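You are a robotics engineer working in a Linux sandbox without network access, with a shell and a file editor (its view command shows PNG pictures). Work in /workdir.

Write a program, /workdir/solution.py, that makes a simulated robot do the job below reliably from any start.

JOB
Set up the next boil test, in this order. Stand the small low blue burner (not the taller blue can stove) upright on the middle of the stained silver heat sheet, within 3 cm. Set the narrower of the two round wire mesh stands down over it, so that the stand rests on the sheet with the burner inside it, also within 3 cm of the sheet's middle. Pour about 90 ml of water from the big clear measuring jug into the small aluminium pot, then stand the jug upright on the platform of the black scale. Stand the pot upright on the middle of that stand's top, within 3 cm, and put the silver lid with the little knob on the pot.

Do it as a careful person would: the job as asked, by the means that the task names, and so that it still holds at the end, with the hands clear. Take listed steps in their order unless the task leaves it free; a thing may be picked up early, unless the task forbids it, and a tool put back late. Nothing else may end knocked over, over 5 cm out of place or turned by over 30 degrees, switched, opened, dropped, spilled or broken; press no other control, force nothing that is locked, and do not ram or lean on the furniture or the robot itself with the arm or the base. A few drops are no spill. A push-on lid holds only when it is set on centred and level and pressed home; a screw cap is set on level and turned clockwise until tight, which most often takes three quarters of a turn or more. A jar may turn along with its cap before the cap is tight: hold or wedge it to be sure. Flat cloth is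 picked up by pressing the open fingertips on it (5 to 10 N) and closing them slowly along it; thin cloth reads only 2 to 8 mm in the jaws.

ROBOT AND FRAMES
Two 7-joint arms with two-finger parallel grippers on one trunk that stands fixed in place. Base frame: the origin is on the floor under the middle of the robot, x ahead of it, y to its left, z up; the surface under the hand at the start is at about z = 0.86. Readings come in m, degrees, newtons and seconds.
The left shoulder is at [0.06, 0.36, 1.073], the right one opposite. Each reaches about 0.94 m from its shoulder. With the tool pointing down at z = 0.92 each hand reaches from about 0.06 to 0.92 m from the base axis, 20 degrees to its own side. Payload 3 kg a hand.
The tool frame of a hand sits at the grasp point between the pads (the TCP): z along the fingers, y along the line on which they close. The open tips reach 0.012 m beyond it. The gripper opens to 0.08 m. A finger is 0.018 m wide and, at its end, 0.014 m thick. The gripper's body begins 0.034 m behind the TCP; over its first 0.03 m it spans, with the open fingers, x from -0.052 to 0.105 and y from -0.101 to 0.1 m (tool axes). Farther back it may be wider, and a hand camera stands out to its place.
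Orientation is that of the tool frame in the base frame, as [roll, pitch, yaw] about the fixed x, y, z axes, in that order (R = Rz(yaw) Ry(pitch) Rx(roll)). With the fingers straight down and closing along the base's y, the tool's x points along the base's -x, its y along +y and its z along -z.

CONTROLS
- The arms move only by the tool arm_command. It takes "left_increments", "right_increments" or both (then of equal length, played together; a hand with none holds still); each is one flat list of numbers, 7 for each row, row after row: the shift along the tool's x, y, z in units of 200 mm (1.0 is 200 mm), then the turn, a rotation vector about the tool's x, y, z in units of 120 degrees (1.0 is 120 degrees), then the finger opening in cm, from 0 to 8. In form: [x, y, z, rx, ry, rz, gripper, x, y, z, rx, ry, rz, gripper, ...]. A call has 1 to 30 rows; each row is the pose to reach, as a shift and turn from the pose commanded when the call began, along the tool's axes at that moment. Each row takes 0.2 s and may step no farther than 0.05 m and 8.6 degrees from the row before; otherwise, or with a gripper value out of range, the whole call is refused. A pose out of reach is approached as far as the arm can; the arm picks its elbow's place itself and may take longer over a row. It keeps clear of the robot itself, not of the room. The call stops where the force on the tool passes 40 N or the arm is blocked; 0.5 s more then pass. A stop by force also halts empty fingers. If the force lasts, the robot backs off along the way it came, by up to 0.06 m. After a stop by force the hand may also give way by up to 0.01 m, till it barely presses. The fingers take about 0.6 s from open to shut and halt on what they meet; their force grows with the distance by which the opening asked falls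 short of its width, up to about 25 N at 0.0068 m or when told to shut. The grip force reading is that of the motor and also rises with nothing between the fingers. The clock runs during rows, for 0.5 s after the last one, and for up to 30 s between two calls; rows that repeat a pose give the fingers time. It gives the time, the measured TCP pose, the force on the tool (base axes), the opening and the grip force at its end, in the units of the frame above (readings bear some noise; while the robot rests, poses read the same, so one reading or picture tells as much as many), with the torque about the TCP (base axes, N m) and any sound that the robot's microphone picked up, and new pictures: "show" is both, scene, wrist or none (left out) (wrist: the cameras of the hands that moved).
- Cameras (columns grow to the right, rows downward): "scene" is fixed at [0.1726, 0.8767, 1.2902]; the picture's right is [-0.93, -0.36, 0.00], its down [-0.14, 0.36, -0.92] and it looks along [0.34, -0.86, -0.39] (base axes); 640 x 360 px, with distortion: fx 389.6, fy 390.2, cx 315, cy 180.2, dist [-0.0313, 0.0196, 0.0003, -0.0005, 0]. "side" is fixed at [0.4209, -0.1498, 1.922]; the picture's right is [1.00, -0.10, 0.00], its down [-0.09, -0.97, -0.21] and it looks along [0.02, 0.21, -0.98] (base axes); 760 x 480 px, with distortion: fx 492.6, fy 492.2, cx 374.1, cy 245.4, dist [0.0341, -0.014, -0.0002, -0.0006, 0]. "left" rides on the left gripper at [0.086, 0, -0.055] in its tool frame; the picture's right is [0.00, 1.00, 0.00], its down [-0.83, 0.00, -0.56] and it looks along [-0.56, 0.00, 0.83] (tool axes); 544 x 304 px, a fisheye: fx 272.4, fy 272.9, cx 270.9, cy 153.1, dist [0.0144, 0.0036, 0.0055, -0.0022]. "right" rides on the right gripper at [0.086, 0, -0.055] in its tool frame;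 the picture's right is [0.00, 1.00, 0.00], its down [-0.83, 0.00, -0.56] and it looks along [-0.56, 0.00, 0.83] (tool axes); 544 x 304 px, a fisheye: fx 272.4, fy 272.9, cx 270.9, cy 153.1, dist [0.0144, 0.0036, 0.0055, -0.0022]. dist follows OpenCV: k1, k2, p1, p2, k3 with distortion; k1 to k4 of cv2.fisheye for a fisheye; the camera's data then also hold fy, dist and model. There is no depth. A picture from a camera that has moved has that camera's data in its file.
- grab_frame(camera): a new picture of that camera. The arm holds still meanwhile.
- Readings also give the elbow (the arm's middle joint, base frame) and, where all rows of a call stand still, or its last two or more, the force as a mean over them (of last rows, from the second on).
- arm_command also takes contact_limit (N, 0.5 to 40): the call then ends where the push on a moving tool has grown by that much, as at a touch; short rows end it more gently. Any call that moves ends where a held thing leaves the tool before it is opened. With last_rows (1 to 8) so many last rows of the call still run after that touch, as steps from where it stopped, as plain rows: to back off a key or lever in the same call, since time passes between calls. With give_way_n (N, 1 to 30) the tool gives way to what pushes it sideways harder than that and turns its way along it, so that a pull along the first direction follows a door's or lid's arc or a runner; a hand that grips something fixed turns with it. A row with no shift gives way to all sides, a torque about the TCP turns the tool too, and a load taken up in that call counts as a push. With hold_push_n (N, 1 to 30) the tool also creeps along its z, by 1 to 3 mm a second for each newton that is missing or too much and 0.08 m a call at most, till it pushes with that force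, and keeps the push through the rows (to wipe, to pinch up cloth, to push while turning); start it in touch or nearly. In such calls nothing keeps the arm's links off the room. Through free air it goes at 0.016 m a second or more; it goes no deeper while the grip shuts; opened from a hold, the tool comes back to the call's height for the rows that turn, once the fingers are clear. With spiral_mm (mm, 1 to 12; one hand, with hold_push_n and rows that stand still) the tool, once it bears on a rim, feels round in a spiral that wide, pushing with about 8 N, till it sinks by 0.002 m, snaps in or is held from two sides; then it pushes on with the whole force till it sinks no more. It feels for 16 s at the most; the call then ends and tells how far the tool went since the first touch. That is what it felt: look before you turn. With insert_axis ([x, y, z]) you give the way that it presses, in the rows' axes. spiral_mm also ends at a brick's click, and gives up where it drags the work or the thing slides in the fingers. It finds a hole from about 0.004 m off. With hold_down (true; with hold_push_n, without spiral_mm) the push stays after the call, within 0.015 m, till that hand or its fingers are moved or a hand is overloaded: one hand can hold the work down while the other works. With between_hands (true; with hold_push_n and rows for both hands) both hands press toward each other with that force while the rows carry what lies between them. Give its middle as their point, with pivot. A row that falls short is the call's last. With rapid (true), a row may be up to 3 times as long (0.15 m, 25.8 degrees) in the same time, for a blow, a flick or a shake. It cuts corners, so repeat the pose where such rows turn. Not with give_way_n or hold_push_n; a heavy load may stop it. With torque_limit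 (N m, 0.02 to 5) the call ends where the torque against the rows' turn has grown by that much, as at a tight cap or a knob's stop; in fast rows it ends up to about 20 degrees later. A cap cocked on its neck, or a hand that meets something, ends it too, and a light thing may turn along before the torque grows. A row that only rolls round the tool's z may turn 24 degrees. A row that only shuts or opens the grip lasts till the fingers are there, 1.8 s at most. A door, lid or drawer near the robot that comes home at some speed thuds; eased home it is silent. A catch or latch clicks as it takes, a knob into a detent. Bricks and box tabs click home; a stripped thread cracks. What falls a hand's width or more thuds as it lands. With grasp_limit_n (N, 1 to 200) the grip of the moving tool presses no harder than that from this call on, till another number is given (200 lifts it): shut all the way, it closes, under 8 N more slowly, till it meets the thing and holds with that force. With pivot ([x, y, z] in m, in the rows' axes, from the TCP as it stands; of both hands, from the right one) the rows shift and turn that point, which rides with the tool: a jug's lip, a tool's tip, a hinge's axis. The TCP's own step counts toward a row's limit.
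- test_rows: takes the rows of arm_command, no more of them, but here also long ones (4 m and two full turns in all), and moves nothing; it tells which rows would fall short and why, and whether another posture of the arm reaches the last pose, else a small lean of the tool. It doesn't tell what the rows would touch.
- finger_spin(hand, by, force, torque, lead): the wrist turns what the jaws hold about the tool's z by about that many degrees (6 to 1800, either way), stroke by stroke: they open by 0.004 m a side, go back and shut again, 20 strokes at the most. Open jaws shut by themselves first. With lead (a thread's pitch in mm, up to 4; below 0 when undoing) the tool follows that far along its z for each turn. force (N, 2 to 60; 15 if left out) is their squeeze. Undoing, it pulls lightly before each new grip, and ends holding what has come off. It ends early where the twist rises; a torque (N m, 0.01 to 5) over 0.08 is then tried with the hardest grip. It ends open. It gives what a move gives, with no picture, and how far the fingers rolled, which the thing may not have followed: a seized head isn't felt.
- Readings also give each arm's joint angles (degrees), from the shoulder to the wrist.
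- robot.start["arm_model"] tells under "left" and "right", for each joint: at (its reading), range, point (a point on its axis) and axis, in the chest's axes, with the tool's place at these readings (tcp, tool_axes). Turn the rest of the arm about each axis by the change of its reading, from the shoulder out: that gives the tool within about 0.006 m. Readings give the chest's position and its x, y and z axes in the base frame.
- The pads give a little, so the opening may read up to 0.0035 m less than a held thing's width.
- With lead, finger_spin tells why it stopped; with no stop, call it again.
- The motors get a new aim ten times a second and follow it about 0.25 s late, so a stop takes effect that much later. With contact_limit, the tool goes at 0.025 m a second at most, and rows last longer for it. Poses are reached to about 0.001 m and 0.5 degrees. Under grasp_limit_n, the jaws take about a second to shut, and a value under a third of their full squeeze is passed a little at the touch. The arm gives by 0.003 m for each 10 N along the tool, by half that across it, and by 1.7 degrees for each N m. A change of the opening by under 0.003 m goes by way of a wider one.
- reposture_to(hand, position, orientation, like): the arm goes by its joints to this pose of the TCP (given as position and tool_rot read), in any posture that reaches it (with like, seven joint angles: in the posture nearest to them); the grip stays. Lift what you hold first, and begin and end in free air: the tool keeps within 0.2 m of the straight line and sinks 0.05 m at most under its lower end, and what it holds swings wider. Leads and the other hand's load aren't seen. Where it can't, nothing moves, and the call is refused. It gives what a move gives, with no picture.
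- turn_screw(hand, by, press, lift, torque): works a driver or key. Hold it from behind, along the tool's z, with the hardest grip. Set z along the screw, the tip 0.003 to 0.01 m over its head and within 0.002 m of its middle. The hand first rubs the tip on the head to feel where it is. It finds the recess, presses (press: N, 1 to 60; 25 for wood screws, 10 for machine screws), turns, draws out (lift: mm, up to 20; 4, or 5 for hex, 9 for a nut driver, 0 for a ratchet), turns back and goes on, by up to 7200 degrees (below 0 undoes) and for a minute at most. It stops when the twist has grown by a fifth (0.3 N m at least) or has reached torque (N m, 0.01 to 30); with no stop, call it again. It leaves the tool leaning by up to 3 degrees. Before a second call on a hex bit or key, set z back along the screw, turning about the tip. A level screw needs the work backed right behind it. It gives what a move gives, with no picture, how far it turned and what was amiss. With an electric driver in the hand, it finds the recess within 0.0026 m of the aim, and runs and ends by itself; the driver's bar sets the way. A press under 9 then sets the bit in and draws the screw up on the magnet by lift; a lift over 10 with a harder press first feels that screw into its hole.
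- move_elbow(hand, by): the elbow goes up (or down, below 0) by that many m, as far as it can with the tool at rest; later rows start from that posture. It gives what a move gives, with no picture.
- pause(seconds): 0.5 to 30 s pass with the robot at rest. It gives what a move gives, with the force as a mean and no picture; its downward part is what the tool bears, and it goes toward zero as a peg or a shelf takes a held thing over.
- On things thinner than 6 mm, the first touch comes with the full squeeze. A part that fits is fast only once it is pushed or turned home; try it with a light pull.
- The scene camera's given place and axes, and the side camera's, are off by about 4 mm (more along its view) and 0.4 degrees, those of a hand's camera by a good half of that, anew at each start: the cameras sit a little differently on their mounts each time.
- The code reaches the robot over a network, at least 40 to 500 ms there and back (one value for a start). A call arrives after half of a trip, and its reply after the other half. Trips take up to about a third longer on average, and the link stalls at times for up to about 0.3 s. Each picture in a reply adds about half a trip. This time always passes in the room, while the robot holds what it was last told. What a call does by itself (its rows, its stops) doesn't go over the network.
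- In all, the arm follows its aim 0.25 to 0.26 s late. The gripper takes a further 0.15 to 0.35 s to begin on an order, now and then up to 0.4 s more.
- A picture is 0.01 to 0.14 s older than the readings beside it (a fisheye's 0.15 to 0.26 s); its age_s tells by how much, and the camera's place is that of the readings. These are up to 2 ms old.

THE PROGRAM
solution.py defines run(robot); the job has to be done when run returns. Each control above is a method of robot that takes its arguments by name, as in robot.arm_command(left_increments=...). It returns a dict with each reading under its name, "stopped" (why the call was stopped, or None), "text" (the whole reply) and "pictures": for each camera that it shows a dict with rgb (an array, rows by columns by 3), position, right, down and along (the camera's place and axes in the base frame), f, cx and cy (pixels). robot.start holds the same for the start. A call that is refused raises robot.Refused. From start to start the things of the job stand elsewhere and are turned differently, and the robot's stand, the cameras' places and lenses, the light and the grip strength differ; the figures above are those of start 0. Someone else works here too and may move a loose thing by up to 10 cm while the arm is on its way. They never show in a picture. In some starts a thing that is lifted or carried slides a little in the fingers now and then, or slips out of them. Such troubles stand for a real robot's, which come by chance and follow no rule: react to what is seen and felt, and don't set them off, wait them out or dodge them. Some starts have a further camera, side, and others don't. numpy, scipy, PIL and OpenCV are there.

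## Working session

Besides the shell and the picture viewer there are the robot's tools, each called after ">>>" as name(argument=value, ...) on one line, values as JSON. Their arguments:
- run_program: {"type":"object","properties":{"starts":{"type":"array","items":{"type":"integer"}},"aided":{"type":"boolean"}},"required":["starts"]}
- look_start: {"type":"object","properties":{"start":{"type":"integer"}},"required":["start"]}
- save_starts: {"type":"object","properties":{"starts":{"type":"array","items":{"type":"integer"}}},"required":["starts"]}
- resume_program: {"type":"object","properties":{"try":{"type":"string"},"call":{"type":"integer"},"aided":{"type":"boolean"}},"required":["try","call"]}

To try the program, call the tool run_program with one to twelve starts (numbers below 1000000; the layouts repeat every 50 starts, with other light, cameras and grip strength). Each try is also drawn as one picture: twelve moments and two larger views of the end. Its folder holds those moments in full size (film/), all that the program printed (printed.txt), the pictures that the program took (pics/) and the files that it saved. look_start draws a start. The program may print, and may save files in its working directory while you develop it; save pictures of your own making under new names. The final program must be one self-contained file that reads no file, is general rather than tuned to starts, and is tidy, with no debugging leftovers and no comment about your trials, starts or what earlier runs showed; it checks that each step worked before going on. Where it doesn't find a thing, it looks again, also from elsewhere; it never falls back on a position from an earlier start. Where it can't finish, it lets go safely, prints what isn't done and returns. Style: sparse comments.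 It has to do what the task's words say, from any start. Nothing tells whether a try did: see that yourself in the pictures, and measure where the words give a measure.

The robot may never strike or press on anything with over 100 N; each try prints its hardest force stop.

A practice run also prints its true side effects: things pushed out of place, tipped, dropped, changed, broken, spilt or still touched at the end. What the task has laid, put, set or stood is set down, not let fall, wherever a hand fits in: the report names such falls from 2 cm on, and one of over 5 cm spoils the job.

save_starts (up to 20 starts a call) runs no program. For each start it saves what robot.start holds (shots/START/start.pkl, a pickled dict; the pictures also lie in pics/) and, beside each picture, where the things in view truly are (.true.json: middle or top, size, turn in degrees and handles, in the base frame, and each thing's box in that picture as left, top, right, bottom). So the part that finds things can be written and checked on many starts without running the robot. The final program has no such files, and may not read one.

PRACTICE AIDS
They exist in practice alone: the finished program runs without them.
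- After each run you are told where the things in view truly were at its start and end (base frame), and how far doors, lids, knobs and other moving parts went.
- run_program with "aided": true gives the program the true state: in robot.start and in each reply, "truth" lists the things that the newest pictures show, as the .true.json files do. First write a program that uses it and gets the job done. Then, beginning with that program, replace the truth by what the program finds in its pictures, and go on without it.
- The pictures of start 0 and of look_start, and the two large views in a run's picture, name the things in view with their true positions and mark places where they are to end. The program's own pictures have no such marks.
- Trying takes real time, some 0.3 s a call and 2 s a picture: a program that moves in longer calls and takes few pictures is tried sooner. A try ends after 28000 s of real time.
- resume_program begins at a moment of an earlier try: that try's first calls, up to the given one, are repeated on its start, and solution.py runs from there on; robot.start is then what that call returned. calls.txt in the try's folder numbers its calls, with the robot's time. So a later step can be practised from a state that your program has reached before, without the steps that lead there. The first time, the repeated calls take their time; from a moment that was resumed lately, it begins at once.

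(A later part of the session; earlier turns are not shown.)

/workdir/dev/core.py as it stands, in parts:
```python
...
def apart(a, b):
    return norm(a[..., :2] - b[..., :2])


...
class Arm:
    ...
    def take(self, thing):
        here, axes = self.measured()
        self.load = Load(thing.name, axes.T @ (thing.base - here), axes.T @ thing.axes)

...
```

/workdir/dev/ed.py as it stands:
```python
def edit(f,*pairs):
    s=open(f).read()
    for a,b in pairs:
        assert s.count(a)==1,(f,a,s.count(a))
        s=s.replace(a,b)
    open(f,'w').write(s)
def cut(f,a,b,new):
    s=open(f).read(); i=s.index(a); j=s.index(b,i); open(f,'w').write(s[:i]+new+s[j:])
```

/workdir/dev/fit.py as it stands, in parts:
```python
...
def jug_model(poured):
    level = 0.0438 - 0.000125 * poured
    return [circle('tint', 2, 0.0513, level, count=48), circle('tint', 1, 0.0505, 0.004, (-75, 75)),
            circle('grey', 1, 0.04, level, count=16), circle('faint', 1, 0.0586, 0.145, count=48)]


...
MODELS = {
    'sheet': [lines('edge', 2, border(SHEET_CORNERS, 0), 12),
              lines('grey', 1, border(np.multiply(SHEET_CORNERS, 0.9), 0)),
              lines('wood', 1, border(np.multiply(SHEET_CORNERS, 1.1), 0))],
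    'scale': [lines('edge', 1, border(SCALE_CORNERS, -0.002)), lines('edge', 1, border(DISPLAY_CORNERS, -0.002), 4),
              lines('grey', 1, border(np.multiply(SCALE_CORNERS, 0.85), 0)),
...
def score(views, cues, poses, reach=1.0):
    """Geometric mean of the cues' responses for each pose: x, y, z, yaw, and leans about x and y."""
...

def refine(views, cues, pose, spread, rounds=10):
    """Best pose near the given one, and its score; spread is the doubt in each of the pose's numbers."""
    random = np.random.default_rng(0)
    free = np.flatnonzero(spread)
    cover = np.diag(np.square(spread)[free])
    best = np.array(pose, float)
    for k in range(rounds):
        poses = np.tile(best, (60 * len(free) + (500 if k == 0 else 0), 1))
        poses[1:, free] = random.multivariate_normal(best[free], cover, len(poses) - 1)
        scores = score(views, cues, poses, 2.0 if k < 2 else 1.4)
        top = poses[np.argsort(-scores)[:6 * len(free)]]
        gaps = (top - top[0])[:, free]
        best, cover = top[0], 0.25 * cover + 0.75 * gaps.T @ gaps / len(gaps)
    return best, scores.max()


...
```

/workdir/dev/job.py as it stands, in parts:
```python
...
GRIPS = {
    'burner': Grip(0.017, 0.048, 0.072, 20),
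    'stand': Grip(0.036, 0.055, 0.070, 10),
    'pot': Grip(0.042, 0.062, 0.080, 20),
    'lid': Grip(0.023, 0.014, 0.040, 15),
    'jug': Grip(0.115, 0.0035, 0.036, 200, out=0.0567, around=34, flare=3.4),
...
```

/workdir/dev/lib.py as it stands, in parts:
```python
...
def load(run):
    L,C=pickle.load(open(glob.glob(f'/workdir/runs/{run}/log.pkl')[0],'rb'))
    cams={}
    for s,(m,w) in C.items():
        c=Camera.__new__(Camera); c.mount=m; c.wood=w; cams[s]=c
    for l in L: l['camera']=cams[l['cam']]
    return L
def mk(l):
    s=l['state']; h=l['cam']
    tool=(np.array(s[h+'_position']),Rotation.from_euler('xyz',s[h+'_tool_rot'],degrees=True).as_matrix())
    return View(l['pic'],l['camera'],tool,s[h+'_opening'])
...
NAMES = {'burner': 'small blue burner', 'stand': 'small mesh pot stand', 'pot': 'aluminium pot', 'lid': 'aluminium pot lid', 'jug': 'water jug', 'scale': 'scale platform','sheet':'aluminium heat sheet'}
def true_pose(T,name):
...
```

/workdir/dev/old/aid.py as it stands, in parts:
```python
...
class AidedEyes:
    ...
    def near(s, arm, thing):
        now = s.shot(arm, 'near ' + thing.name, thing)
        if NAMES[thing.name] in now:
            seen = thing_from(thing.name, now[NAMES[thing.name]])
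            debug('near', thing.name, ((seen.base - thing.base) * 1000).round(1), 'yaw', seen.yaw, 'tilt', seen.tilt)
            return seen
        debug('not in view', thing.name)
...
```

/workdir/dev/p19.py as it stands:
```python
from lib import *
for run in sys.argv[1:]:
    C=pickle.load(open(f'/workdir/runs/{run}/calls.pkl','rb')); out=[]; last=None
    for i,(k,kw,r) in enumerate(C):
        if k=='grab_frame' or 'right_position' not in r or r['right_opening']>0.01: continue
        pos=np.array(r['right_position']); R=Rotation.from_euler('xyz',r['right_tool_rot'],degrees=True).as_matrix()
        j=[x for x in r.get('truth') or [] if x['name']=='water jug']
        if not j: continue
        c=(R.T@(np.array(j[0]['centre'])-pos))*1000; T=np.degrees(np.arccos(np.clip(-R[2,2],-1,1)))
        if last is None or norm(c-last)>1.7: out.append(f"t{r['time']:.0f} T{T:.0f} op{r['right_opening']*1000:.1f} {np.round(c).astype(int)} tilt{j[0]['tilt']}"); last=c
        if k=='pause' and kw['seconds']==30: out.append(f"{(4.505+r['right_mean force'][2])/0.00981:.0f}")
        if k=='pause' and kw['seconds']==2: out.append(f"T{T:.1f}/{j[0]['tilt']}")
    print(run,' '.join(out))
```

>>> run_program(starts=[31,4,6,7,9,10,11,12], aided=true)

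```text
start 31: the program ran to its end; ended at 695 s after 209 calls; force stops 0; side effects: none; picture: runs/022_start31/film.png
truly, at the start (base frame, m): small blue burner middle [0.461, 0.366, 0.871], turned -5.0 degrees; aluminium heat sheet middle [0.644, 0.179, 0.861], turned -90.0 degrees; small mesh pot stand middle [0.689, 0.218, 0.88], turned -62.0 degrees; water jug middle [0.335, -0.113, 0.932], turned 165.0 degrees; aluminium pot middle [0.661, 0.113, 0.891], turned -90.0 degrees; scale platform top [0.462, -0.27, 0.878], turned -90.0 degrees; small mesh pot stand top top [0.689, 0.218, 0.898], turned -90.0 degrees; aluminium pot lid middle [0.405, 0.165, 0.87], turned 120.0 degrees; square mesh trivet middle [0.645, 0.445, 0.861], turned -82.0 degrees; scale power button middle [0.382, -0.227, 0.876], slid to -0.0 (shut 0.0, open 0.002); flat brown burner middle [0.765, 0.285, 0.867], turned -30.0 degrees; black digital scale middle [0.44, -0.27, 0.869], turned -90.0 degrees; thermometer probe middle [0.806, 0.072, 0.981], turned -90.0 degrees; small measuring cup middle [0.745, 0.455, 0.88], turned -70.0 degrees; white bottle cap middle [0.69, -0.195, 0.867], turned -90.0 degrees; silver snuffer cap middle [0.799, 0.221, 0.869], turned -90.0 degrees
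truly, at the end (base frame, m): small blue burner middle [0.634, 0.177, 0.873], turned -5.0 degrees; aluminium heat sheet middle [0.644, 0.179, 0.861], turned -90.0 degrees; small mesh pot stand middle [0.632, 0.181, 0.88], turned -61.0 degrees; water jug middle [0.456, -0.256, 0.95], turned 111.0 degrees; aluminium pot middle [0.637, 0.179, 0.928], turned -89.0 degrees; scale platform top [0.462, -0.27, 0.878], turned -90.0 degrees; small mesh pot stand top top [0.632, 0.181, 0.898], turned -89.0 degrees; aluminium pot lid middle [0.632, 0.179, 0.966], turned 120.0 degrees; scale tare button middle [0.382, -0.313, 0.876], slid to -0.0 (shut 0.0, open 0.002); black digital scale middle [0.44, -0.27, 0.869], turned -90.0 degrees; scale power button middle [0.382, -0.227, 0.876], slid to -0.0 (shut 0.0, open 0.002); teaspoon middle [0.555, -0.35, 0.867], turned -87.0 degrees; sponge middle [0.59, -0.515, 0.876]; lighter trigger middle [0.567, 0.64, 0.881], slid to -0.0 (shut 0.0, open 0.003); square mesh trivet middle [0.645, 0.445, 0.861], turned -82.0 degrees; enamel mug middle [0.65, -0.32, 0.9], turned -120.0 degrees
truly, parts that move: scale power button slides from 0 (shut) to 2 (open) mm: -0 at the start, -0 to -0 on the way, -0 at the end; scale tare button slides from 0 (shut) to 2 (open) mm: -0 at the start, -0 to -0 on the way, -0 at the end; lighter trigger slides from 0 (shut) to 3 (open) mm: -0 at the start, -0 to -0 on the way, -0 at the end; stopwatch start button slides from 0 (shut) to 2 (open) mm: -0 at the start, -0 to -0 on the way, -0 at the end; kit bin lid turns from 0 (shut) to 110 (open) degrees: -0 at the start, -0 to -0 on the way, -0 at the end
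The boil test is set up.
Water poured, by weight: 92 ml
695/1645 end water 92.1 setbacks []

start 4: the program ran to its end; ended at 715 s after 234 calls; force stops 0; side effects: none; picture: runs/022_start4/film.png
truly, at the start (base frame, m): small blue burner middle [0.562, 0.327, 0.871], turned -104.0 degrees; aluminium heat sheet middle [0.744, 0.179, 0.861], turned -90.0 degrees; small mesh pot stand middle [0.789, 0.218, 0.88], turned -62.0 degrees; water jug middle [0.492, -0.008, 0.932], turned 127.0 degrees; aluminium pot middle [0.761, 0.113, 0.891], turned -90.0 degrees; scale platform top [0.562, -0.27, 0.878], turned -90.0 degrees; small mesh pot stand top top [0.789, 0.218, 0.898], turned -90.0 degrees; aluminium pot lid middle [0.573, 0.445, 0.87], turned -150.0 degrees; scale power button middle [0.482, -0.227, 0.876], slid to -0.0 (shut 0.0, open 0.002); black digital scale middle [0.54, -0.27, 0.869], turned -90.0 degrees; square mesh trivet middle [0.745, 0.445, 0.861], turned -82.0 degrees; scale tare button middle [0.482, -0.313, 0.876], slid to -0.0 (shut 0.0, open 0.002); thermometer probe middle [0.906, 0.072, 0.981], turned -90.0 degrees; white bottle cap middle [0.79, -0.195, 0.867], turned -90.0 degrees; small measuring cup middle [0.845, 0.455, 0.88], turned -70.0 degrees; lighter trigger middle [0.667, 0.64, 0.881], slid to -0.0 (shut 0.0, open 0.003)
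truly, at the end (base frame, m): small blue burner middle [0.735, 0.18, 0.873], turned -100.0 degrees; aluminium heat sheet middle [0.744, 0.179, 0.861], turned -90.0 degrees; small mesh pot stand middle [0.735, 0.182, 0.88], turned -62.0 degrees; water jug middle [0.553, -0.258, 0.95], turned 122.0 degrees; aluminium pot middle [0.741, 0.174, 0.928], turned -140.0 degrees; scale platform top [0.562, -0.27, 0.878], turned -90.0 degrees; small mesh pot stand top top [0.735, 0.182, 0.898], turned -90.0 degrees; aluminium pot lid middle [0.737, 0.178, 0.966], turned -149.0 degrees; scale tare button middle [0.482, -0.313, 0.876], slid to -0.0 (shut 0.0, open 0.002); scale power button middle [0.482, -0.227, 0.876], slid to -0.0 (shut 0.0, open 0.002); black digital scale middle [0.54, -0.27, 0.869], turned -90.0 degrees; teaspoon middle [0.655, -0.35, 0.867], turned -87.0 degrees; sponge middle [0.69, -0.515, 0.876]
truly, parts that move: scale power button slides from 0 (shut) to 2 (open) mm: -0 at the start, -0 to -0 on the way, -0 at the end; scale tare button slides from 0 (shut) to 2 (open) mm: -0 at the start, -0 to -0 on the way, -0 at the end; lighter trigger slides from 0 (shut) to 3 (open) mm: -0 at the start, -0 to -0 on the way, -0 at the end; stopwatch start button slides from 0 (shut) to 2 (open) mm: -0 at the start, -0 to -0 on the way, -0 at the end; stopwatch reset button slides from 0 (shut) to 2 (open) mm: -0 at the start, -0 to -0 on the way, -0 at the end
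The boil test is set up.
Water poured, by weight: 98 ml
714/1699 end water 97.5 setbacks []

start 6: the program ran to its end; ended at 584 s after 213 calls; force stops 0; side effects: none; picture: runs/022_start6/film.png
truly, at the start (base frame, m): small blue burner middle [0.388, 0.123, 0.871], turned -125.0 degrees; aluminium heat sheet middle [0.694, 0.13, 0.861], turned -90.0 degrees; small mesh pot stand middle [0.739, 0.168, 0.88], turned -62.0 degrees; water jug middle [0.462, -0.137, 0.932], turned 3.0 degrees; aluminium pot middle [0.711, 0.063, 0.891], turned -90.0 degrees; scale platform top [0.512, -0.32, 0.878], turned -90.0 degrees; small mesh pot stand top top [0.739, 0.168, 0.898], turned -90.0 degrees; aluminium pot lid middle [0.462, 0.294, 0.87], turned -1.0 degrees; scale power button middle [0.432, -0.277, 0.876], slid to -0.0 (shut 0.0, open 0.002); black digital scale middle [0.49, -0.32, 0.869], turned -90.0 degrees; scale tare button middle [0.432, -0.363, 0.876], slid to -0.0 (shut 0.0, open 0.002); white bottle cap middle [0.74, -0.245, 0.867], turned -90.0 degrees; enamel mug middle [0.7, -0.37, 0.9], turned -120.0 degrees; teaspoon middle [0.605, -0.4, 0.867], turned -87.0 degrees; thermometer probe middle [0.856, 0.022, 0.981], turned -90.0 degrees; kit bin lid middle [0.939, -0.125, 1.023], turned to -0.0 degrees (shut 0.0, open 110.0)
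truly, at the end (base frame, m): small blue burner middle [0.678, 0.127, 0.873], turned -125.0 degrees; aluminium heat sheet middle [0.694, 0.129, 0.861], turned -90.0 degrees; small mesh pot stand middle [0.677, 0.129, 0.88], turned -65.0 degrees; water jug middle [0.508, -0.305, 0.95], turned 101.0 degrees; aluminium pot middle [0.682, 0.127, 0.928], turned -89.0 degrees; scale platform top [0.512, -0.32, 0.878], turned -90.0 degrees; small mesh pot stand top top [0.677, 0.129, 0.898], turned -93.0 degrees; aluminium pot lid middle [0.677, 0.126, 0.966], turned -1.0 degrees; scale tare button middle [0.432, -0.363, 0.876], slid to -0.0 (shut 0.0, open 0.002); scale power button middle [0.432, -0.277, 0.876], slid to -0.0 (shut 0.0, open 0.002); black digital scale middle [0.49, -0.32, 0.869], turned -90.0 degrees; teaspoon middle [0.605, -0.4, 0.867], turned -87.0 degrees; sponge middle [0.64, -0.565, 0.876]; green long lighter middle [0.619, 0.563, 0.87], turned -86.0 degrees; enamel mug middle [0.7, -0.37, 0.9], turned -120.0 degrees
truly, parts that move: scale power button slides from 0 (shut) to 2 (open) mm: -0 at the start, -0 to -0 on the way, -0 at the end; scale tare button slides from 0 (shut) to 2 (open) mm: -0 at the start, -0 to -0 on the way, -0 at the end; kit bin lid turns from 0 (shut) to 110 (open) degrees: -0 at the start, -0 to -0 on the way, -0 at the end; lighter trigger slides from 0 (shut) to 3 (open) mm: -0 at the start, -0 to -0 on the way, -0 at the end
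The boil test is set up.
Water poured, by weight: 95 ml
584/1388 end water 94.8 setbacks []

start 7: the program ran to its end; ended at 646 s after 225 calls; force stops 0; side effects: none; picture: runs/022_start7/film.png
truly, at the start (base frame, m): small blue burner middle [0.41, 0.103, 0.871], turned -20.0 degrees; aluminium heat sheet middle [0.744, 0.129, 0.861], turned -90.0 degrees; small mesh pot stand middle [0.789, 0.168, 0.88], turned -62.0 degrees; water jug middle [0.463, -0.109, 0.932], turned 56.0 degrees; aluminium pot middle [0.761, 0.063, 0.891], turned -90.0 degrees; scale platform top [0.562, -0.32, 0.878], turned -90.0 degrees; small mesh pot stand top top [0.789, 0.168, 0.898], turned -90.0 degrees; aluminium pot lid middle [0.529, 0.414, 0.87], turned 39.0 degrees; white bottle cap middle [0.79, -0.245, 0.867], turned -90.0 degrees; enamel mug middle [0.75, -0.37, 0.9], turned -120.0 degrees; black digital scale middle [0.54, -0.32, 0.869], turned -90.0 degrees; scale power button middle [0.482, -0.277, 0.876], slid to -0.0 (shut 0.0, open 0.002); thermometer probe middle [0.906, 0.022, 0.981], turned -90.0 degrees; kit bin lid middle [0.988, -0.125, 1.023], turned to -0.0 degrees (shut 0.0, open 110.0); scale tare button middle [0.482, -0.363, 0.876], slid to -0.0 (shut 0.0, open 0.002); teaspoon middle [0.655, -0.4, 0.867], turned -87.0 degrees
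truly, at the end (base frame, m): small blue burner middle [0.737, 0.132, 0.873], turned -19.0 degrees; aluminium heat sheet middle [0.744, 0.129, 0.861], turned -90.0 degrees; small mesh pot stand middle [0.735, 0.132, 0.88], turned -62.0 degrees; water jug middle [0.557, -0.306, 0.95], turned 111.0 degrees; aluminium pot middle [0.74, 0.132, 0.928], turned -89.0 degrees; scale platform top [0.562, -0.32, 0.878], turned -90.0 degrees; small mesh pot stand top top [0.735, 0.132, 0.898], turned -90.0 degrees; aluminium pot lid middle [0.735, 0.132, 0.966], turned 39.0 degrees; scale tare button middle [0.482, -0.363, 0.876], slid to -0.0 (shut 0.0, open 0.002); scale power button middle [0.482, -0.277, 0.876], slid to -0.0 (shut 0.0, open 0.002); black digital scale middle [0.54, -0.32, 0.869], turned -90.0 degrees; teaspoon middle [0.655, -0.4, 0.867], turned -87.0 degrees; lighter trigger middle [0.667, 0.59, 0.881], slid to -0.0 (shut 0.0, open 0.003)
truly, parts that move: scale power button slides from 0 (shut) to 2 (open) mm: -0 at the start, -0 to -0 on the way, -0 at the end; kit bin lid turns from 0 (shut) to 110 (open) degrees: -0 at the start, -0 to -0 on the way, -0 at the end; scale tare button slides from 0 (shut) to 2 (open) mm: -0 at the start, -0 to -0 on the way, -0 at the end; lighter trigger slides from 0 (shut) to 3 (open) mm: -0 at the start, -0 to -0 on the way, -0 at the end; stopwatch start button slides from 0 (shut) to 2 (open) mm: -0 at the start, -0 to -0 on the way, -0 at the end; stopwatch reset button slides from 0 (shut) to 2 (open) mm: -0 at the start, -0 to -0 on the way, -0 at the end
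Trying again: the pot has moved
Trying again: the pot has moved
The boil test is set up.
Water poured, by weight: 90 ml
646/1462 end water 89.7 setbacks ['the pot has moved', 'the pot has moved']

start 9: the program ran to its end; ended at 628 s after 221 calls; force stops 0; side effects: none; picture: runs/022_start9/film.png
truly, at the start (base frame, m): small blue burner middle [0.433, 0.055, 0.871], turned 69.0 degrees; aluminium heat sheet middle [0.644, 0.129, 0.861], turned -90.0 degrees; small mesh pot stand middle [0.689, 0.168, 0.88], turned -62.0 degrees; water jug middle [0.383, -0.137, 0.932], turned -58.0 degrees; aluminium pot middle [0.661, 0.063, 0.891], turned -90.0 degrees; scale platform top [0.462, -0.32, 0.878], turned -90.0 degrees; small mesh pot stand top top [0.689, 0.168, 0.898], turned -90.0 degrees; aluminium pot lid middle [0.452, 0.44, 0.87], turned 64.0 degrees; square mesh trivet middle [0.645, 0.395, 0.861], turned -82.0 degrees; flat brown burner middle [0.765, 0.235, 0.867], turned -30.0 degrees; thermometer probe middle [0.806, 0.022, 0.981], turned -90.0 degrees; small measuring cup middle [0.745, 0.405, 0.88], turned -70.0 degrees; green fuel cap middle [0.825, 0.485, 0.984], turned -75.0 degrees; silver snuffer cap middle [0.799, 0.171, 0.869], turned -90.0 degrees; tall blue can stove middle [0.832, 0.265, 0.885], turned -78.0 degrees; white bottle cap middle [0.69, -0.245, 0.867], turned -90.0 degrees
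truly, at the end (base frame, m): small blue burner middle [0.636, 0.127, 0.873], turned 62.0 degrees; aluminium heat sheet middle [0.644, 0.129, 0.861], turned -90.0 degrees; small mesh pot stand middle [0.637, 0.129, 0.88], turned -63.0 degrees; water jug middle [0.46, -0.304, 0.95], turned 104.0 degrees; aluminium pot middle [0.641, 0.125, 0.928], turned -91.0 degrees; scale platform top [0.462, -0.32, 0.878], turned -90.0 degrees; small mesh pot stand top top [0.637, 0.129, 0.898], turned -91.0 degrees; aluminium pot lid middle [0.636, 0.125, 0.966], turned 64.0 degrees; scale tare button middle [0.382, -0.363, 0.876], slid to -0.0 (shut 0.0, open 0.002); scale power button middle [0.382, -0.277, 0.876], slid to -0.0 (shut 0.0, open 0.002); black digital scale middle [0.44, -0.32, 0.869], turned -90.0 degrees; teaspoon middle [0.555, -0.4, 0.867], turned -87.0 degrees; lighter trigger middle [0.567, 0.59, 0.881], slid to -0.0 (shut 0.0, open 0.003); sponge middle [0.59, -0.565, 0.876]; green long lighter middle [0.569, 0.563, 0.87], turned -86.0 degrees; enamel mug middle [0.65, -0.37, 0.9], turned -120.0 degrees
truly, parts that move: scale power button slides from 0 (shut) to 2 (open) mm: -0 at the start, -0 to -0 on the way, -0 at the end; scale tare button slides from 0 (shut) to 2 (open) mm: -0 at the start, -0 to -0 on the way, -0 at the end; lighter trigger slides from 0 (shut) to 3 (open) mm: -0 at the start, -0 to -0 on the way, -0 at the end; kit bin lid turns from 0 (shut) to 110 (open) degrees: -0 at the start, -0 to -0 on the way, -0 at the end; thermometer power button slides from 0 (shut) to 2 (open) mm: -0 at the start, -0 to -0 on the way, -0 at the end; stopwatch start button slides from 0 (shut) to 2 (open) mm: -0 at the start, -0 to -0 on the way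, -0 at the end; stopwatch reset button slides from 0 (shut) to 2 (open) mm: -0 at the start, -0 to -0 on the way, -0 at the end
The boil test is set up.
Water poured, by weight: 91 ml
628/1500 end water 91.2 setbacks []

start 10: the program ran to its end; ended at 605 s after 214 calls; force stops 0; side effects: none; picture: runs/022_start10/film.png
truly, at the start (base frame, m): small blue burner middle [0.303, 0.056, 0.871], turned 162.0 degrees; aluminium heat sheet middle [0.644, 0.179, 0.861], turned -90.0 degrees; small mesh pot stand middle [0.689, 0.218, 0.88], turned -62.0 degrees; water jug middle [0.432, -0.1, 0.932], turned -95.0 degrees; aluminium pot middle [0.661, 0.113, 0.891], turned -90.0 degrees; scale platform top [0.462, -0.27, 0.878], turned -90.0 degrees; small mesh pot stand top top [0.689, 0.218, 0.898], turned -90.0 degrees; aluminium pot lid middle [0.45, 0.105, 0.87], turned 148.0 degrees; thermometer probe middle [0.806, 0.072, 0.981], turned -90.0 degrees; flat brown burner middle [0.765, 0.285, 0.867], turned -30.0 degrees; square mesh trivet middle [0.645, 0.445, 0.861], turned -82.0 degrees; enamel mug middle [0.65, -0.32, 0.9], turned -120.0 degrees; silver snuffer cap middle [0.799, 0.221, 0.869], turned -90.0 degrees; small measuring cup middle [0.745, 0.455, 0.88], turned -70.0 degrees; clear water bottle middle [0.802, 0.079, 0.958], turned -90.0 degrees; kit bin lid middle [0.888, -0.075, 1.023], turned to -0.0 degrees (shut 0.0, open 110.0)
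truly, at the end (base frame, m): small blue burner middle [0.635, 0.176, 0.873], turned 162.0 degrees; aluminium heat sheet middle [0.644, 0.179, 0.861], turned -90.0 degrees; small mesh pot stand middle [0.634, 0.18, 0.88], turned -63.0 degrees; water jug middle [0.456, -0.256, 0.95], turned 106.0 degrees; aluminium pot middle [0.641, 0.176, 0.928], turned -89.0 degrees; scale platform top [0.462, -0.27, 0.878], turned -90.0 degrees; small mesh pot stand top top [0.634, 0.18, 0.898], turned -91.0 degrees; aluminium pot lid middle [0.636, 0.176, 0.966], turned 149.0 degrees; scale tare button middle [0.382, -0.313, 0.876], slid to -0.0 (shut 0.0, open 0.002); black digital scale middle [0.44, -0.27, 0.869], turned -90.0 degrees; scale power button middle [0.382, -0.227, 0.876], slid to -0.0 (shut 0.0, open 0.002); teaspoon middle [0.555, -0.35, 0.867], turned -87.0 degrees; sponge middle [0.59, -0.515, 0.876]; lighter trigger middle [0.567, 0.64, 0.881], slid to -0.0 (shut 0.0, open 0.003); enamel mug middle [0.65, -0.32, 0.9], turned -120.0 degrees; square mesh trivet middle [0.645, 0.445, 0.861], turned -82.0 degrees
truly, parts that move: kit bin lid turns from 0 (shut) to 110 (open) degrees: -0 at the start, -0 to -0 on the way, -0 at the end; scale power button slides from 0 (shut) to 2 (open) mm: -0 at the start, -0 to -0 on the way, -0 at the end; scale tare button slides from 0 (shut) to 2 (open) mm: -0 at the start, -0 to -0 on the way, -0 at the end; lighter trigger slides from 0 (shut) to 3 (open) mm: -0 at the start, -0 to -0 on the way, -0 at the end; thermometer power button slides from 0 (shut) to 2 (open) mm: -0 at the start, -0 to -0 on the way, -0 at the end; thermometer unit button slides from 0 (shut) to 2 (open) mm: -0 at the start, -0 to -0 on the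 way, -0 at the end
The boil test is set up.
Water poured, by weight: 95 ml
605/1464 end water 95.5 setbacks []

start 11: the program ran to its end; ended at 630 s after 216 calls; force stops 0; side effects: none; picture: runs/022_start11/film.png
truly, at the start (base frame, m): small blue burner middle [0.465, 0.1, 0.871], turned -113.0 degrees; aluminium heat sheet middle [0.694, 0.23, 0.861], turned -90.0 degrees; small mesh pot stand middle [0.739, 0.268, 0.88], turned -62.0 degrees; water jug middle [0.437, -0.078, 0.932], turned 5.0 degrees; aluminium pot middle [0.711, 0.163, 0.891], turned -90.0 degrees; scale platform top [0.512, -0.22, 0.878], turned -90.0 degrees; small mesh pot stand top top [0.739, 0.268, 0.898], turned -90.0 degrees; aluminium pot lid middle [0.474, 0.255, 0.87], turned -112.0 degrees; white bottle cap middle [0.74, -0.145, 0.867], turned -90.0 degrees; thermometer probe middle [0.856, 0.122, 0.981], turned -90.0 degrees; kit bin lid middle [0.939, -0.025, 1.023], turned to -0.0 degrees (shut 0.0, open 110.0); enamel mug middle [0.7, -0.27, 0.9], turned -120.0 degrees; black digital scale middle [0.49, -0.22, 0.869], turned -90.0 degrees; scale power button middle [0.432, -0.177, 0.876], slid to -0.0 (shut 0.0, open 0.002); thermometer power button middle [0.847, -0.185, 0.888], slid to -0.0 (shut 0.0, open 0.002); braided probe lead middle [0.863, 0.112, 0.937]
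truly, at the end (base frame, m): small blue burner middle [0.684, 0.228, 0.873], turned -110.0 degrees; aluminium heat sheet middle [0.694, 0.23, 0.861], turned -90.0 degrees; small mesh pot stand middle [0.683, 0.228, 0.88], turned -62.0 degrees; water jug middle [0.507, -0.205, 0.95], turned 101.0 degrees; aluminium pot middle [0.692, 0.229, 0.928], turned -90.0 degrees; scale platform top [0.512, -0.22, 0.878], turned -90.0 degrees; small mesh pot stand top top [0.683, 0.228, 0.898], turned -90.0 degrees; aluminium pot lid middle [0.686, 0.229, 0.966], turned -112.0 degrees; scale tare button middle [0.432, -0.263, 0.876], slid to -0.0 (shut 0.0, open 0.002); black digital scale middle [0.49, -0.22, 0.869], turned -90.0 degrees; scale power button middle [0.432, -0.177, 0.876], slid to -0.0 (shut 0.0, open 0.002); teaspoon middle [0.605, -0.3, 0.867], turned -87.0 degrees; sponge middle [0.64, -0.465, 0.876]
truly, parts that move: kit bin lid turns from 0 (shut) to 110 (open) degrees: -0 at the start, -0 to -0 on the way, -0 at the end; scale power button slides from 0 (shut) to 2 (open) mm: -0 at the start, -0 to -0 on the way, -0 at the end; thermometer power button slides from 0 (shut) to 2 (open) mm: -0 at the start, -0 to -0 on the way, -0 at the end; scale tare button slides from 0 (shut) to 2 (open) mm: -0 at the start, -0 to -0 on the way, -0 at the end
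Trying again: the burner has moved
The boil test is set up.
Water poured, by weight: 87 ml
629/1397 end water 87.5 setbacks ['the burner has moved']

start 12: the program ran to its end; ended at 693 s after 240 calls; force stops 0; side effects: none; picture: runs/022_start12/film.png
truly, at the start (base frame, m): small blue burner middle [0.481, 0.278, 0.871], turned 82.0 degrees; aluminium heat sheet middle [0.694, 0.179, 0.861], turned -90.0 degrees; small mesh pot stand middle [0.739, 0.218, 0.88], turned -62.0 degrees; water jug middle [0.393, -0.081, 0.932], turned 71.0 degrees; aluminium pot middle [0.711, 0.113, 0.891], turned -90.0 degrees; scale platform top [0.512, -0.27, 0.878], turned -90.0 degrees; small mesh pot stand top top [0.739, 0.218, 0.898], turned -90.0 degrees; aluminium pot lid middle [0.365, 0.138, 0.87], turned -30.0 degrees; black digital scale middle [0.49, -0.27, 0.869], turned -90.0 degrees; enamel mug middle [0.7, -0.32, 0.9], turned -120.0 degrees; scale power button middle [0.432, -0.227, 0.876], slid to -0.0 (shut 0.0, open 0.002); white bottle cap middle [0.74, -0.195, 0.867], turned -90.0 degrees; scale tare button middle [0.432, -0.313, 0.876], slid to -0.0 (shut 0.0, open 0.002); teaspoon middle [0.605, -0.35, 0.867], turned -87.0 degrees; square mesh trivet middle [0.695, 0.445, 0.861], turned -82.0 degrees; thermometer power button middle [0.847, -0.235, 0.888], slid to -0.0 (shut 0.0, open 0.002)
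truly, at the end (base frame, m): small blue burner middle [0.685, 0.176, 0.873], turned 82.0 degrees; aluminium heat sheet middle [0.694, 0.179, 0.861], turned -90.0 degrees; small mesh pot stand middle [0.686, 0.179, 0.88], turned -62.0 degrees; water jug middle [0.509, -0.255, 0.95], turned 101.0 degrees; aluminium pot middle [0.688, 0.176, 0.928], turned -90.0 degrees; scale platform top [0.512, -0.27, 0.878], turned -90.0 degrees; small mesh pot stand top top [0.686, 0.179, 0.898], turned -90.0 degrees; aluminium pot lid middle [0.683, 0.176, 0.966], turned -27.0 degrees; scale tare button middle [0.432, -0.313, 0.876], slid to -0.0 (shut 0.0, open 0.002); scale power button middle [0.432, -0.227, 0.876], slid to -0.0 (shut 0.0, open 0.002); black digital scale middle [0.49, -0.27, 0.869], turned -90.0 degrees; teaspoon middle [0.605, -0.35, 0.867], turned -87.0 degrees; sponge middle [0.64, -0.515, 0.876]; lighter trigger middle [0.617, 0.64, 0.881], slid to -0.0 (shut 0.0, open 0.003); enamel mug middle [0.7, -0.32, 0.9], turned -120.0 degrees
truly, parts that move: scale power button slides from 0 (shut) to 2 (open) mm: -0 at the start, -0 to -0 on the way, -0 at the end; scale tare button slides from 0 (shut) to 2 (open) mm: -0 at the start, -0 to -0 on the way, -0 at the end; thermometer power button slides from 0 (shut) to 2 (open) mm: -0 at the start, -0 to -0 on the way, -0 at the end; lighter trigger slides from 0 (shut) to 3 (open) mm: -0 at the start, -0 to -0 on the way, -0 at the end; kit bin lid turns from 0 (shut) to 110 (open) degrees: -0 at the start, -0 to -0 on the way, -0 at the end
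Trying again: the left arm stopped: stopped in row 11 (left hand): the held thing left the tool; the commanded pose is now the measured one
The boil test is set up.
Water poured, by weight: 94 ml
693/1501 end water 94.0 setbacks ['the left arm stopped: stopped in row 11 (left hand): the hel']
```

```bash
cd /workdir/dev; cat > sm.sh <<'EOF'
#!/bin/bash
# short digest of runs
for d in /workdir/runs/$1*; do echo -n "# ${d##*/} "; grep -E "MOVED|SETBACK|STOP|REACH|SOUND|Error|gauge|splashed|== search" $d/dbg.txt | grep -v "MOVED.*, 0.9[0-9]*\] ->" | sed 's#/[0-9]* # #; s/splashed to/@/; s/ goal.*//; s/gauge //' | cut -c1-${2:-130} | tr '\n' ';'; grep "fit lid" $d/dbg.txt | tail -1 | sed 's/.*err/ lid err/'; done
EOF
./sm.sh 022 110; sed -n '/SETBACK/,+14p' ../runs/022_start12/dbg.txt | cut -c1-150; grep -B12 -m1 SETBACK ../runs/022_start12/dbg.txt | cut -c1-150
```

```text
# 022_start10 328 0.0;350 @ 62.12;411 44.0;422 @ 64.43;484 95.5;601    MOVED small mesh pot stand [0.635, 0.177, 0.88] -> [0.634, 0.18, 0.88] -63.0 0; lid err [-0.1 -0.   0.5] tilt 1 
# 022_start11 126    MOVED small blue burner [0.465, 0.1, 0.871] -> [0.53, 0.088, 0.871] -111.0 0;126 SETBACK the burner has moved;339 0.0;360 @ 61.98;422 45.2;433 @ 64.37;494 87.5; lid err [-0.   1.1  0.5] tilt 3 
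# 022_start12 352 0.0;373 @ 62.07;435 40.4;446 @ 64.76;507 94.0;619 STOP stopped in row 11 (left hand): the held thing left the tool; the commanded pose is now the measured o;619 SETBACK the left arm stopped: stopped in row 11 (left hand): the held thing left the tool; the commanded p;625 == search lid;628    MOVED aluminium pot lid [0.364, 0.138, 0.885] -> [0.447, 0.13, 0.87] -28.0 0; lid err [-0.8  0.9  0.5] tilt 2 
# 022_start31 331 0.0;353 @ 62.05;415 13.1;426 @ 65.9;488 82.4;497 @ 66.2;559 92.1; lid err [-1.2  1.1  0.5] tilt 3 
# 022_start4 177    MOVED small blue burner [0.735, 0.177, 0.888] -> [0.735, 0.18, 0.873] -100.0 0;351 0.0;372 @ 62.2;433 18.0;446 @ 65.96;508 80.2;517 @ 66.51;579 97.5; lid err [0.7 0.2 0.5] tilt 3 
# 022_start6 150    MOVED small blue burner [0.685, 0.128, 0.888] -> [0.678, 0.127, 0.873] -125.0 0;310 0.0;329 @ 62.02;390 40.3;402 @ 64.84;463 94.8; lid err [-1.6  0.8  0.5] tilt 3 
# 022_start7 170    MOVED small blue burner [0.734, 0.13, 0.888] -> [0.737, 0.132, 0.873] -19.0 0;338 0.0;359 @ 62.12;420 46.9;431 @ 64.34;493 89.7;525 SETBACK the pot has moved;540 SETBACK the pot has moved; lid err [-0.3  0.5  0.5] tilt 3 
# 022_start9 334 0.0;354 @ 62.08;416 41.8;427 @ 64.65;488 91.2; lid err [-1.5  1.2  0.5] tilt 3 
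619/1378 SETBACK the left arm stopped: stopped in row 11 (left hand): the held thing left the tool; the commanded pose is now the measured one
625/1383 == search lid
628/1388    MOVED aluminium pot lid [0.364, 0.138, 0.885] -> [0.447, 0.13, 0.87] -28.0 0
628/1388 pic 41 search<g<work
633/1396 pic 42 search<g<work
633/1396   seek lid
633/1399   fit lid 0.84 shift [-0.2 -0.2  0. ] err [-0.2 -0.4  0.5] tilt 0 
633/1399 == place_lid
642/1411 pic 43 look<hold<fetch
642/1412   fit lid 0.80 shift [1.  0.4 0. ] err [0.7 0.  0.5] tilt 0 
646/1418 pic 44 look<hold<fetch
646/1418   fit lid 0.80 shift [ 0.6 -0.3  0. ] err [ 1.3 -0.2  0.5] tilt 0 
654/1429 fingers 0 0.0148 None
657/1436 pic 45 regard_load<hold<fetch
657/1436   fit lid 0.69 shift [-0.4 -0.3  0.4] err [ 0.2 -0.8  0.3] tilt 0 
585/1334 pic 37 look<set_down<g
585/1334   fit pot 0.68 shift [-0.6 -0.1  0. ] err [-0.5 -0.3  0.3] 1d tilt 0 
585/1334 == place_lid
592/1344 pic 38 look<hold<fetch
592/1344   fit lid 0.80 shift [1.6 0.4 0. ] err [ 0.8 -0.5  0.5] tilt 0 
598/1353 pic 39 look<hold<fetch
598/1353   fit lid 0.80 shift [-0.  -0.3  0. ] err [ 0.7 -0.8  0.5] tilt 0 
609/1364 fingers 0 0.0149 None
612/1370 pic 40 regard_load<hold<fetch
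612/1370   fit lid 0.67 shift [0.2 0.4 1. ] err [ 0.8 -0.6  0.8] tilt 0 
612/1371   fit lid 0.68 shift [-0.1 -0.2  0.1] err [ 0.8 -0.8  0.9] tilt 0 [-1.2  0.5]
619/1378 STOP stopped in row 11 (left hand): the held thing left the tool; the commanded pose is now the measured one
619/1378 SETBACK the left arm stopped: stopped in row 11 (left hand): the held thing left the tool; the commanded pose is now the measured one
```

```bash
cd /workdir/dev; grep -h PUSH ../runs/022*/dbg.txt | cut -c1-200; python3 p19.py 022_start{31,4,7} | cut -c1-250;  sed -n '/== place_pot/,/fingers 0 /p' ../runs/022_start7/dbg.txt | grep -v " pic " | cut -c1-120;  sed -n '/== place_burner/,/== place_stand/p' ../runs/022_start6/dbg.txt | grep -v " pic " | cut -c1-120
```

```text
596/1448 PUSH 2 [0.636, 0.1765, 0.9766] [-0.6, -0.1, 2.5] [([0.634, 0.18, 0.88], 0), ([0.641, 0.176, 0.927], 0), ([0.636, 0.177, 0.966], 0)]
619/1382 PUSH 2 [0.6877, 0.229, 0.9771] [0.5, 0.4, 0.7] [([0.683, 0.228, 0.88], 0), ([0.692, 0.229, 0.928], 0), ([0.686, 0.229, 0.966], 3)]
682/1487 PUSH 2 [0.6831, 0.1762, 0.9791] [0.2, 0.2, 2.0] [([0.686, 0.179, 0.88], 0), ([0.688, 0.176, 0.927], 0), ([0.683, 0.176, 0.966], 2)]
684/1632 PUSH 2 [0.6323, 0.1784, 0.9782] [-0.7, -0.6, 1.9] [([0.632, 0.181, 0.88], 0), ([0.637, 0.179, 0.927], 0), ([0.632, 0.179, 0.966], 3)]
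704/1685 PUSH 2 [0.7384, 0.1789, 0.9785] [0.1, -0.6, 2.3] [([0.735, 0.182, 0.88], 0), ([0.741, 0.174, 0.927], 0), ([0.737, 0.179, 0.966], 3)]
574/1376 PUSH 2 [0.6774, 0.1263, 0.9781] [-0.9, -0.5, 1.4] [([0.677, 0.129, 0.88], 0), ([0.682, 0.127, 0.927], 0), ([0.677, 0.126, 0.966], 3)]
636/1445 PUSH 2 [0.7354, 0.1324, 0.9782] [0.7, 0.2, 1.3] [([0.735, 0.132, 0.88], 0), ([0.74, 0.132, 0.928], 0), ([0.735, 0.132, 0.966], 3)]
618/1483 PUSH 2 [0.6354, 0.1257, 0.9768] [-1.1, -0.8, 3.0] [([0.637, 0.129, 0.88], 0), ([0.641, 0.126, 0.927], 0), ([0.636, 0.126, 0.966], 3)]
022_start31 t228 T4 op2.6 [ -8 -41  46] tilt0 1 -3 -4 t342 T54 op2.6 [ -6 -41  46] tilt56 T58.9/60 16 7 T62.7/64 81 80 T63.0/64 88 92
022_start4 t251 T4 op2.8 [ -8 -41  45] tilt0 4 2 1 t366 T59 op2.8 [ -5 -41  45] tilt60 T59.2/60 21 19 T63.0/64 80 84 T63.5/65 104 94 t593 T4 op2.8 [ -4 -40  46] tilt4
022_start7 t237 T4 op2.8 [ -7 -40  46] tilt0 -2 4 -4 T59.0/62 43 49 T61.2/64 87 91
516/1237 == place_pot
525/1250   fit pot 0.76 shift [-1.1 -2.2  0. ] err [-0.9 -1.6  0.3] 20d tilt 0 
525/1250   orient pot 55->36 err [-0.9 -1.6  0.3] 1d tilt 0
525/1250 SETBACK the pot has moved
529/1255 == place_pot
534/1264   fit pot 0.67 shift [1.2 0.6 0. ] err [ 0.3 -1.1  0.3] 1d tilt 0 
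540/1278   fit pot 0.48 shift [2.3 2.2 0. ] err [2.6 1.1 0.3] 1d tilt 0 
540/1278 SETBACK the pot has moved
545/1282 == place_pot
548/1290   fit pot 0.67 shift [-2.2 -2.2  0. ] err [ 0.3 -1.1  0.3] 1d tilt 0 
554/1298   fit pot 0.54 shift [-0.1  0.   0. ] err [ 0.3 -1.1  0.3] 1d tilt 0 
562/1312 fingers 0 0.0629 None
113/286 == place_burner
120/298   fit burner 0.80 shift [ 0.3 -0.2  0. ] err [-0.   0.1  0. ] tilt 0 
123/304   fit burner 0.78 shift [ 0.1 -0.2  0. ] err [ 0.1 -0.2  0. ] tilt 0 
130/314 fingers 0 0.047 None
132/322   fit burner 0.72 shift [ 1.3  0.2 -0.6] err [ 1.5  0.1 -1.1] tilt 0 
132/323   fit burner 0.76 shift [ 0.3 -0.1  0.7] err [ 1.8  0.  -0.4] tilt 0 [ 0.9 -4.6]
138/335 set_down burner [686.  128.2 862. ] 15
140/343   fit burner 0.66 shift [ 6.5  1.7 -9.1] err [ 8.   2.1 -9.3] tilt 0 
140/344   fit burner 0.69 shift [-5.5 -1.3  8.4] err [ 2.6  0.8 -0.9] tilt 0 [ 2.2 -4. ]
147/355 fingers 0.06 0.0598 None
150/362    MOVED small blue burner [0.685, 0.128, 0.888] -> [0.678, 0.127, 0.873] -125.0 0
150/362   fit burner 0.73 shift [-8.2 -2.   0. ] err [-0.2 -0.7  0. ] tilt 0 
150/362   seek burner
150/363   fit burner 0.73 shift [-0.6 -0.1  0. ] err [-0.2 -0.7  0. ] tilt 0 
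150/363 == place_stand
```

```bash
cd /workdir/dev; cat > p20.py <<'EOF'
from lib import *
for d in sorted(glob.glob('/workdir/runs/02[1-9]*')):
    if not os.path.exists(d+'/calls.pkl'): continue
    C=pickle.load(open(d+'/calls.pkl','rb')); X=[]
    for i,(k,kw,r) in enumerate(C):
        if k=='grab_frame' or 'right_position' not in r or r['right_opening']>0.01: continue
        pos=np.array(r['right_position']); R=Rotation.from_euler('xyz',r['right_tool_rot'],degrees=True).as_matrix()
        j=[x for x in r.get('truth') or [] if x['name']=='water jug']
        if j: X.append([*(R.T@(np.array(j[0]['centre'])-pos))*1000,np.degrees(np.arccos(np.clip(-R[2,2],-1,1))),r['right_finger_force'],j[0]['tilt'],(R.T@r['right_moment'])[1],r['right_opening']*1000])
    X=np.array(X)
    if not len(X): continue
    t=np.flatnonzero(X[:,3]>50)
    if not len(t): continue
    print(d[14:],'ff %.0f'%np.median(X[:,4]),'x before %.1f first %.1f last %.1f after %.1f'%(X[1:t[0]-1,0].mean(),X[t[:4],0].mean(),X[t[-4:],0].mean(),X[t[-1]+2:-2,0].mean()),'tilt after',X[t[-1]+3,5],'My %.2f'%X[t,6].mean(),'op',X[1,7].round(1),X[-3,7].round(1))
EOF
python3 p20.py
```

```text
021_start26 ff 41 x before -9.8 first -9.3 last -9.5 after -9.1 tilt after 1.0 My 0.11 op 2.7 2.6
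021_start31 ff 21 x before 12.6 first 16.5 last 17.3 after 17.4 tilt after 4.0 My 0.13 op 2.9 2.9
021_start35 ff 33 x before -7.0 first -7.7 last -6.9 after -7.2 tilt after 1.0 My 0.12 op 2.9 2.9
021_start8 ff 32 x before -7.9 first -7.8 last -7.3 after -7.6 tilt after 0.0 My 0.12 op 3.1 3.1
022_start10 ff 31 x before -6.9 first -6.8 last -6.3 after -6.5 tilt after 1.0 My 0.11 op 2.9 2.9
022_start11 ff 35 x before -9.6 first -9.2 last -9.3 after -9.3 tilt after 1.0 My 0.11 op 3.1 2.7
022_start12 ff 36 x before -10.1 first -10.2 last -9.9 after -9.6 tilt after 1.0 My 0.12 op 2.5 2.8
022_start31 ff 21 x before -8.4 first -5.4 last -5.7 after -5.2 tilt after 4.0 My 0.11 op 2.6 2.6
022_start4 ff 27 x before -8.2 first -5.9 last -4.5 after -4.5 tilt after 4.0 My 0.10 op 2.8 2.8
022_start6 ff 39 x before -9.3 first -9.4 last -9.4 after -9.3 tilt after 1.0 My 0.13 op 3.2 2.5
022_start7 ff 39 x before -7.3 first -6.9 last -7.3 after -7.0 tilt after 0.0 My 0.13 op 2.8 3.0
022_start9 ff 25 x before -8.6 first -8.7 last -8.3 after -7.9 tilt after 0.0 My 0.12 op 2.9 2.9
```

```bash
cd /workdir/dev; python3 - <<'EOF'
from ed import *
edit('fit.py',("def refine(views, cues, pose, spread, rounds=10):","def refine(views, cues, pose, spread, rounds=10, pull=0.0):"),
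('''spread is the doubt in each of the pose's numbers."""''','''spread is the doubt in its numbers, pull holds it near."""'''),
("        scores = score(views, cues, poses, 2.0 if k < 2 else 1.4)\n","        scores = score(views, cues, poses, 2.0 if k < 2 else 1.4)\n        scores *= np.exp(-pull * np.square((poses - pose)[:, free] / np.take(spread, free)).sum(1))\n"))
EOF
cat > p21.py <<'EOF'
from lib import *
from multiprocessing import Pool
def one(r):
    try: L=load(r)
    except Exception: return []
    out=[]
    for i,l in enumerate(L):
        if not l['tag'].startswith('regard') or not l['load']: continue
        n=l['load'][0]
        if NAMES[n] not in l.get('now',[]) or l['truth'][NAMES[n]].get('tilt',0)>3 or l['state'][l['cam']+'_opening']<0.002: continue
        if n=='jug' and r<'020': continue
        v=mk(l); tp=true_pose(l['truth'],n); cues=jug_model(l['water']) if n=='jug' else MODELS[n]; spin=3*(n=='stand'); E=[]
        for slide in (0,0.005):
            start=tp+[0.0007,-0.0005,slide,0,0,0]
            if n in('lid','burner'): start[3]=0
            for pull in (0,0.005,0.012):
                p,s=refine([v],cues,start,[.002,.002,.003,spin,0,0],pull=pull)
                E.append([apart(p,tp)*1000,(p-tp)[2]*1000,s])
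        out.append((n,E))
    return out
runs=[d.split('/')[-1] for d in sorted(glob.glob('/workdir/runs/0[12]*')) if d.split('/')[-1]>'015']
with Pool(2) as P: R=sum(P.map(one,runs),[])
for n in GRIPS:
    E=np.array([e for m,e in R if m==n])
    print(n,len(E))
    for k,lab in enumerate(['0 p0','0 p5','0 p12','5 p0','5 p5','5 p12']):
        print('  ',lab,'xy',np.percentile(E[:,k,0],[50,90,100]).round(1),'z',np.percentile(E[:,k,1],[0,10,50,90,100]).round(1),'s',np.percentile(E[:,k,2],[0,10,50]).round(2))
EOF
time python3 p21.py
```

```text
burner 44
   0 p0 xy [2.1 2.8 3.9] z [-2.7 -1.5 -0.5  0.6  3.1] s [0.64 0.68 0.71]
   0 p5 xy [1.8 2.4 2.8] z [-2.5 -1.5 -0.4  0.4  3.1] s [0.63 0.68 0.71]
   0 p12 xy [1.6 2.3 2.7] z [-2.3 -1.4 -0.5  0.4  1.6] s [0.63 0.68 0.71]
   5 p0 xy [2.  2.8 3.5] z [-2.6 -1.5 -0.5  0.4  3.1] s [0.64 0.68 0.72]
   5 p5 xy [1.7 2.4 3.2] z [-2.  -1.1 -0.4  0.4  3. ] s [0.62 0.67 0.7 ]
   5 p12 xy [1.4 2.2 2.6] z [-1.6 -1.  -0.2  0.5  3.1] s [0.61 0.65 0.68]
stand 38
   0 p0 xy [0.6 1.3 2. ] z [-1.  -0.4  0.3  1.   1.3] s [0.53 0.55 0.6 ]
   0 p5 xy [0.7 1.2 1.6] z [-1.  -0.4  0.3  0.8  1.2] s [0.52 0.55 0.6 ]
   0 p12 xy [0.6 1.1 1.7] z [-0.9 -0.4  0.4  0.9  1.4] s [0.52 0.55 0.6 ]
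   5 p0 xy [0.6 1.3 1.6] z [-0.9 -0.4  0.4  1.   1.4] s [0.52 0.55 0.6 ]
   5 p5 xy [0.6 1.1 1.5] z [-0.8 -0.4  0.4  1.   1.4] s [0.52 0.55 0.59]
   5 p12 xy [0.6 1.  1.5] z [-0.8 -0.3  0.5  1.   1.4] s [0.51 0.53 0.58]
pot 78
   0 p0 xy [1.1 2.6 3.5] z [-1.1 -0.2  0.9  2.1  2.8] s [0.6  0.62 0.65]
   0 p5 xy [0.9 1.8 3.2] z [-1.  -0.3  0.7  1.8  2.3] s [0.59 0.62 0.65]
   0 p12 xy [0.8 1.6 3.1] z [-0.7 -0.3  0.5  1.5  2.2] s [0.59 0.62 0.64]
   5 p0 xy [1.2 2.6 3.4] z [-1.1 -0.2  1.   2.1  2.8] s [0.6  0.62 0.65]
   5 p5 xy [1.  2.1 3.2] z [-0.7 -0.1  0.9  1.8  2.4] s [0.58 0.61 0.64]
   5 p12 xy [1.1 1.9 3.2] z [-0.5 -0.1  1.   1.8  2.3] s [0.57 0.6  0.63]
lid 60
   0 p0 xy [0.7 1.4 2.4] z [-0.3 -0.   0.6  1.3  1.6] s [0.62 0.66 0.71]
   0 p5 xy [0.7 1.4 2.3] z [-0.3  0.1  0.6  1.3  1.6] s [0.62 0.66 0.71]
   0 p12 xy [0.7 1.5 2.3] z [-0.4  0.   0.6  1.2  1.6] s [0.62 0.66 0.71]
   5 p0 xy [0.7 1.5 2.4] z [-0.4  0.1  0.6  1.3  1.6] s [0.62 0.66 0.71]
   5 p5 xy [0.7 1.4 2.2] z [-0.3  0.1  0.7  1.4  1.7] s [0.62 0.65 0.7 ]
   5 p12 xy [0.6 1.3 2. ] z [-0.1  0.2  0.8  1.5  1.8] s [0.61 0.64 0.69]
jug 40
   0 p0 xy [1.6 2.6 2.7] z [-2.9 -1.9 -0.9  0.1  1.1] s [0.43 0.52 0.57]
   0 p5 xy [1.5 2.4 2.7] z [-2.8 -2.  -0.9  0.1  1.2] s [0.43 0.52 0.57]
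   0 p12 xy [1.5 2.3 2.7] z [-2.9 -2.  -0.9  0.1  1.2] s [0.43 0.51 0.56]
   5 p0 xy [1.6 2.4 2.7] z [-2.8 -2.2 -0.9  0.1  2.6] s [0.43 0.52 0.57]
   5 p5 xy [1.4 2.3 2.7] z [-2.8 -1.9 -0.8  0.1  1.1] s [0.42 0.51 0.56]
   5 p12 xy [1.4 2.4 2.7] z [-2.9 -1.8 -0.8  0.8  1.7] s [0.4  0.49 0.54]
real	3m45.455s
user	6m18.502s
sys	0m4.950s
```

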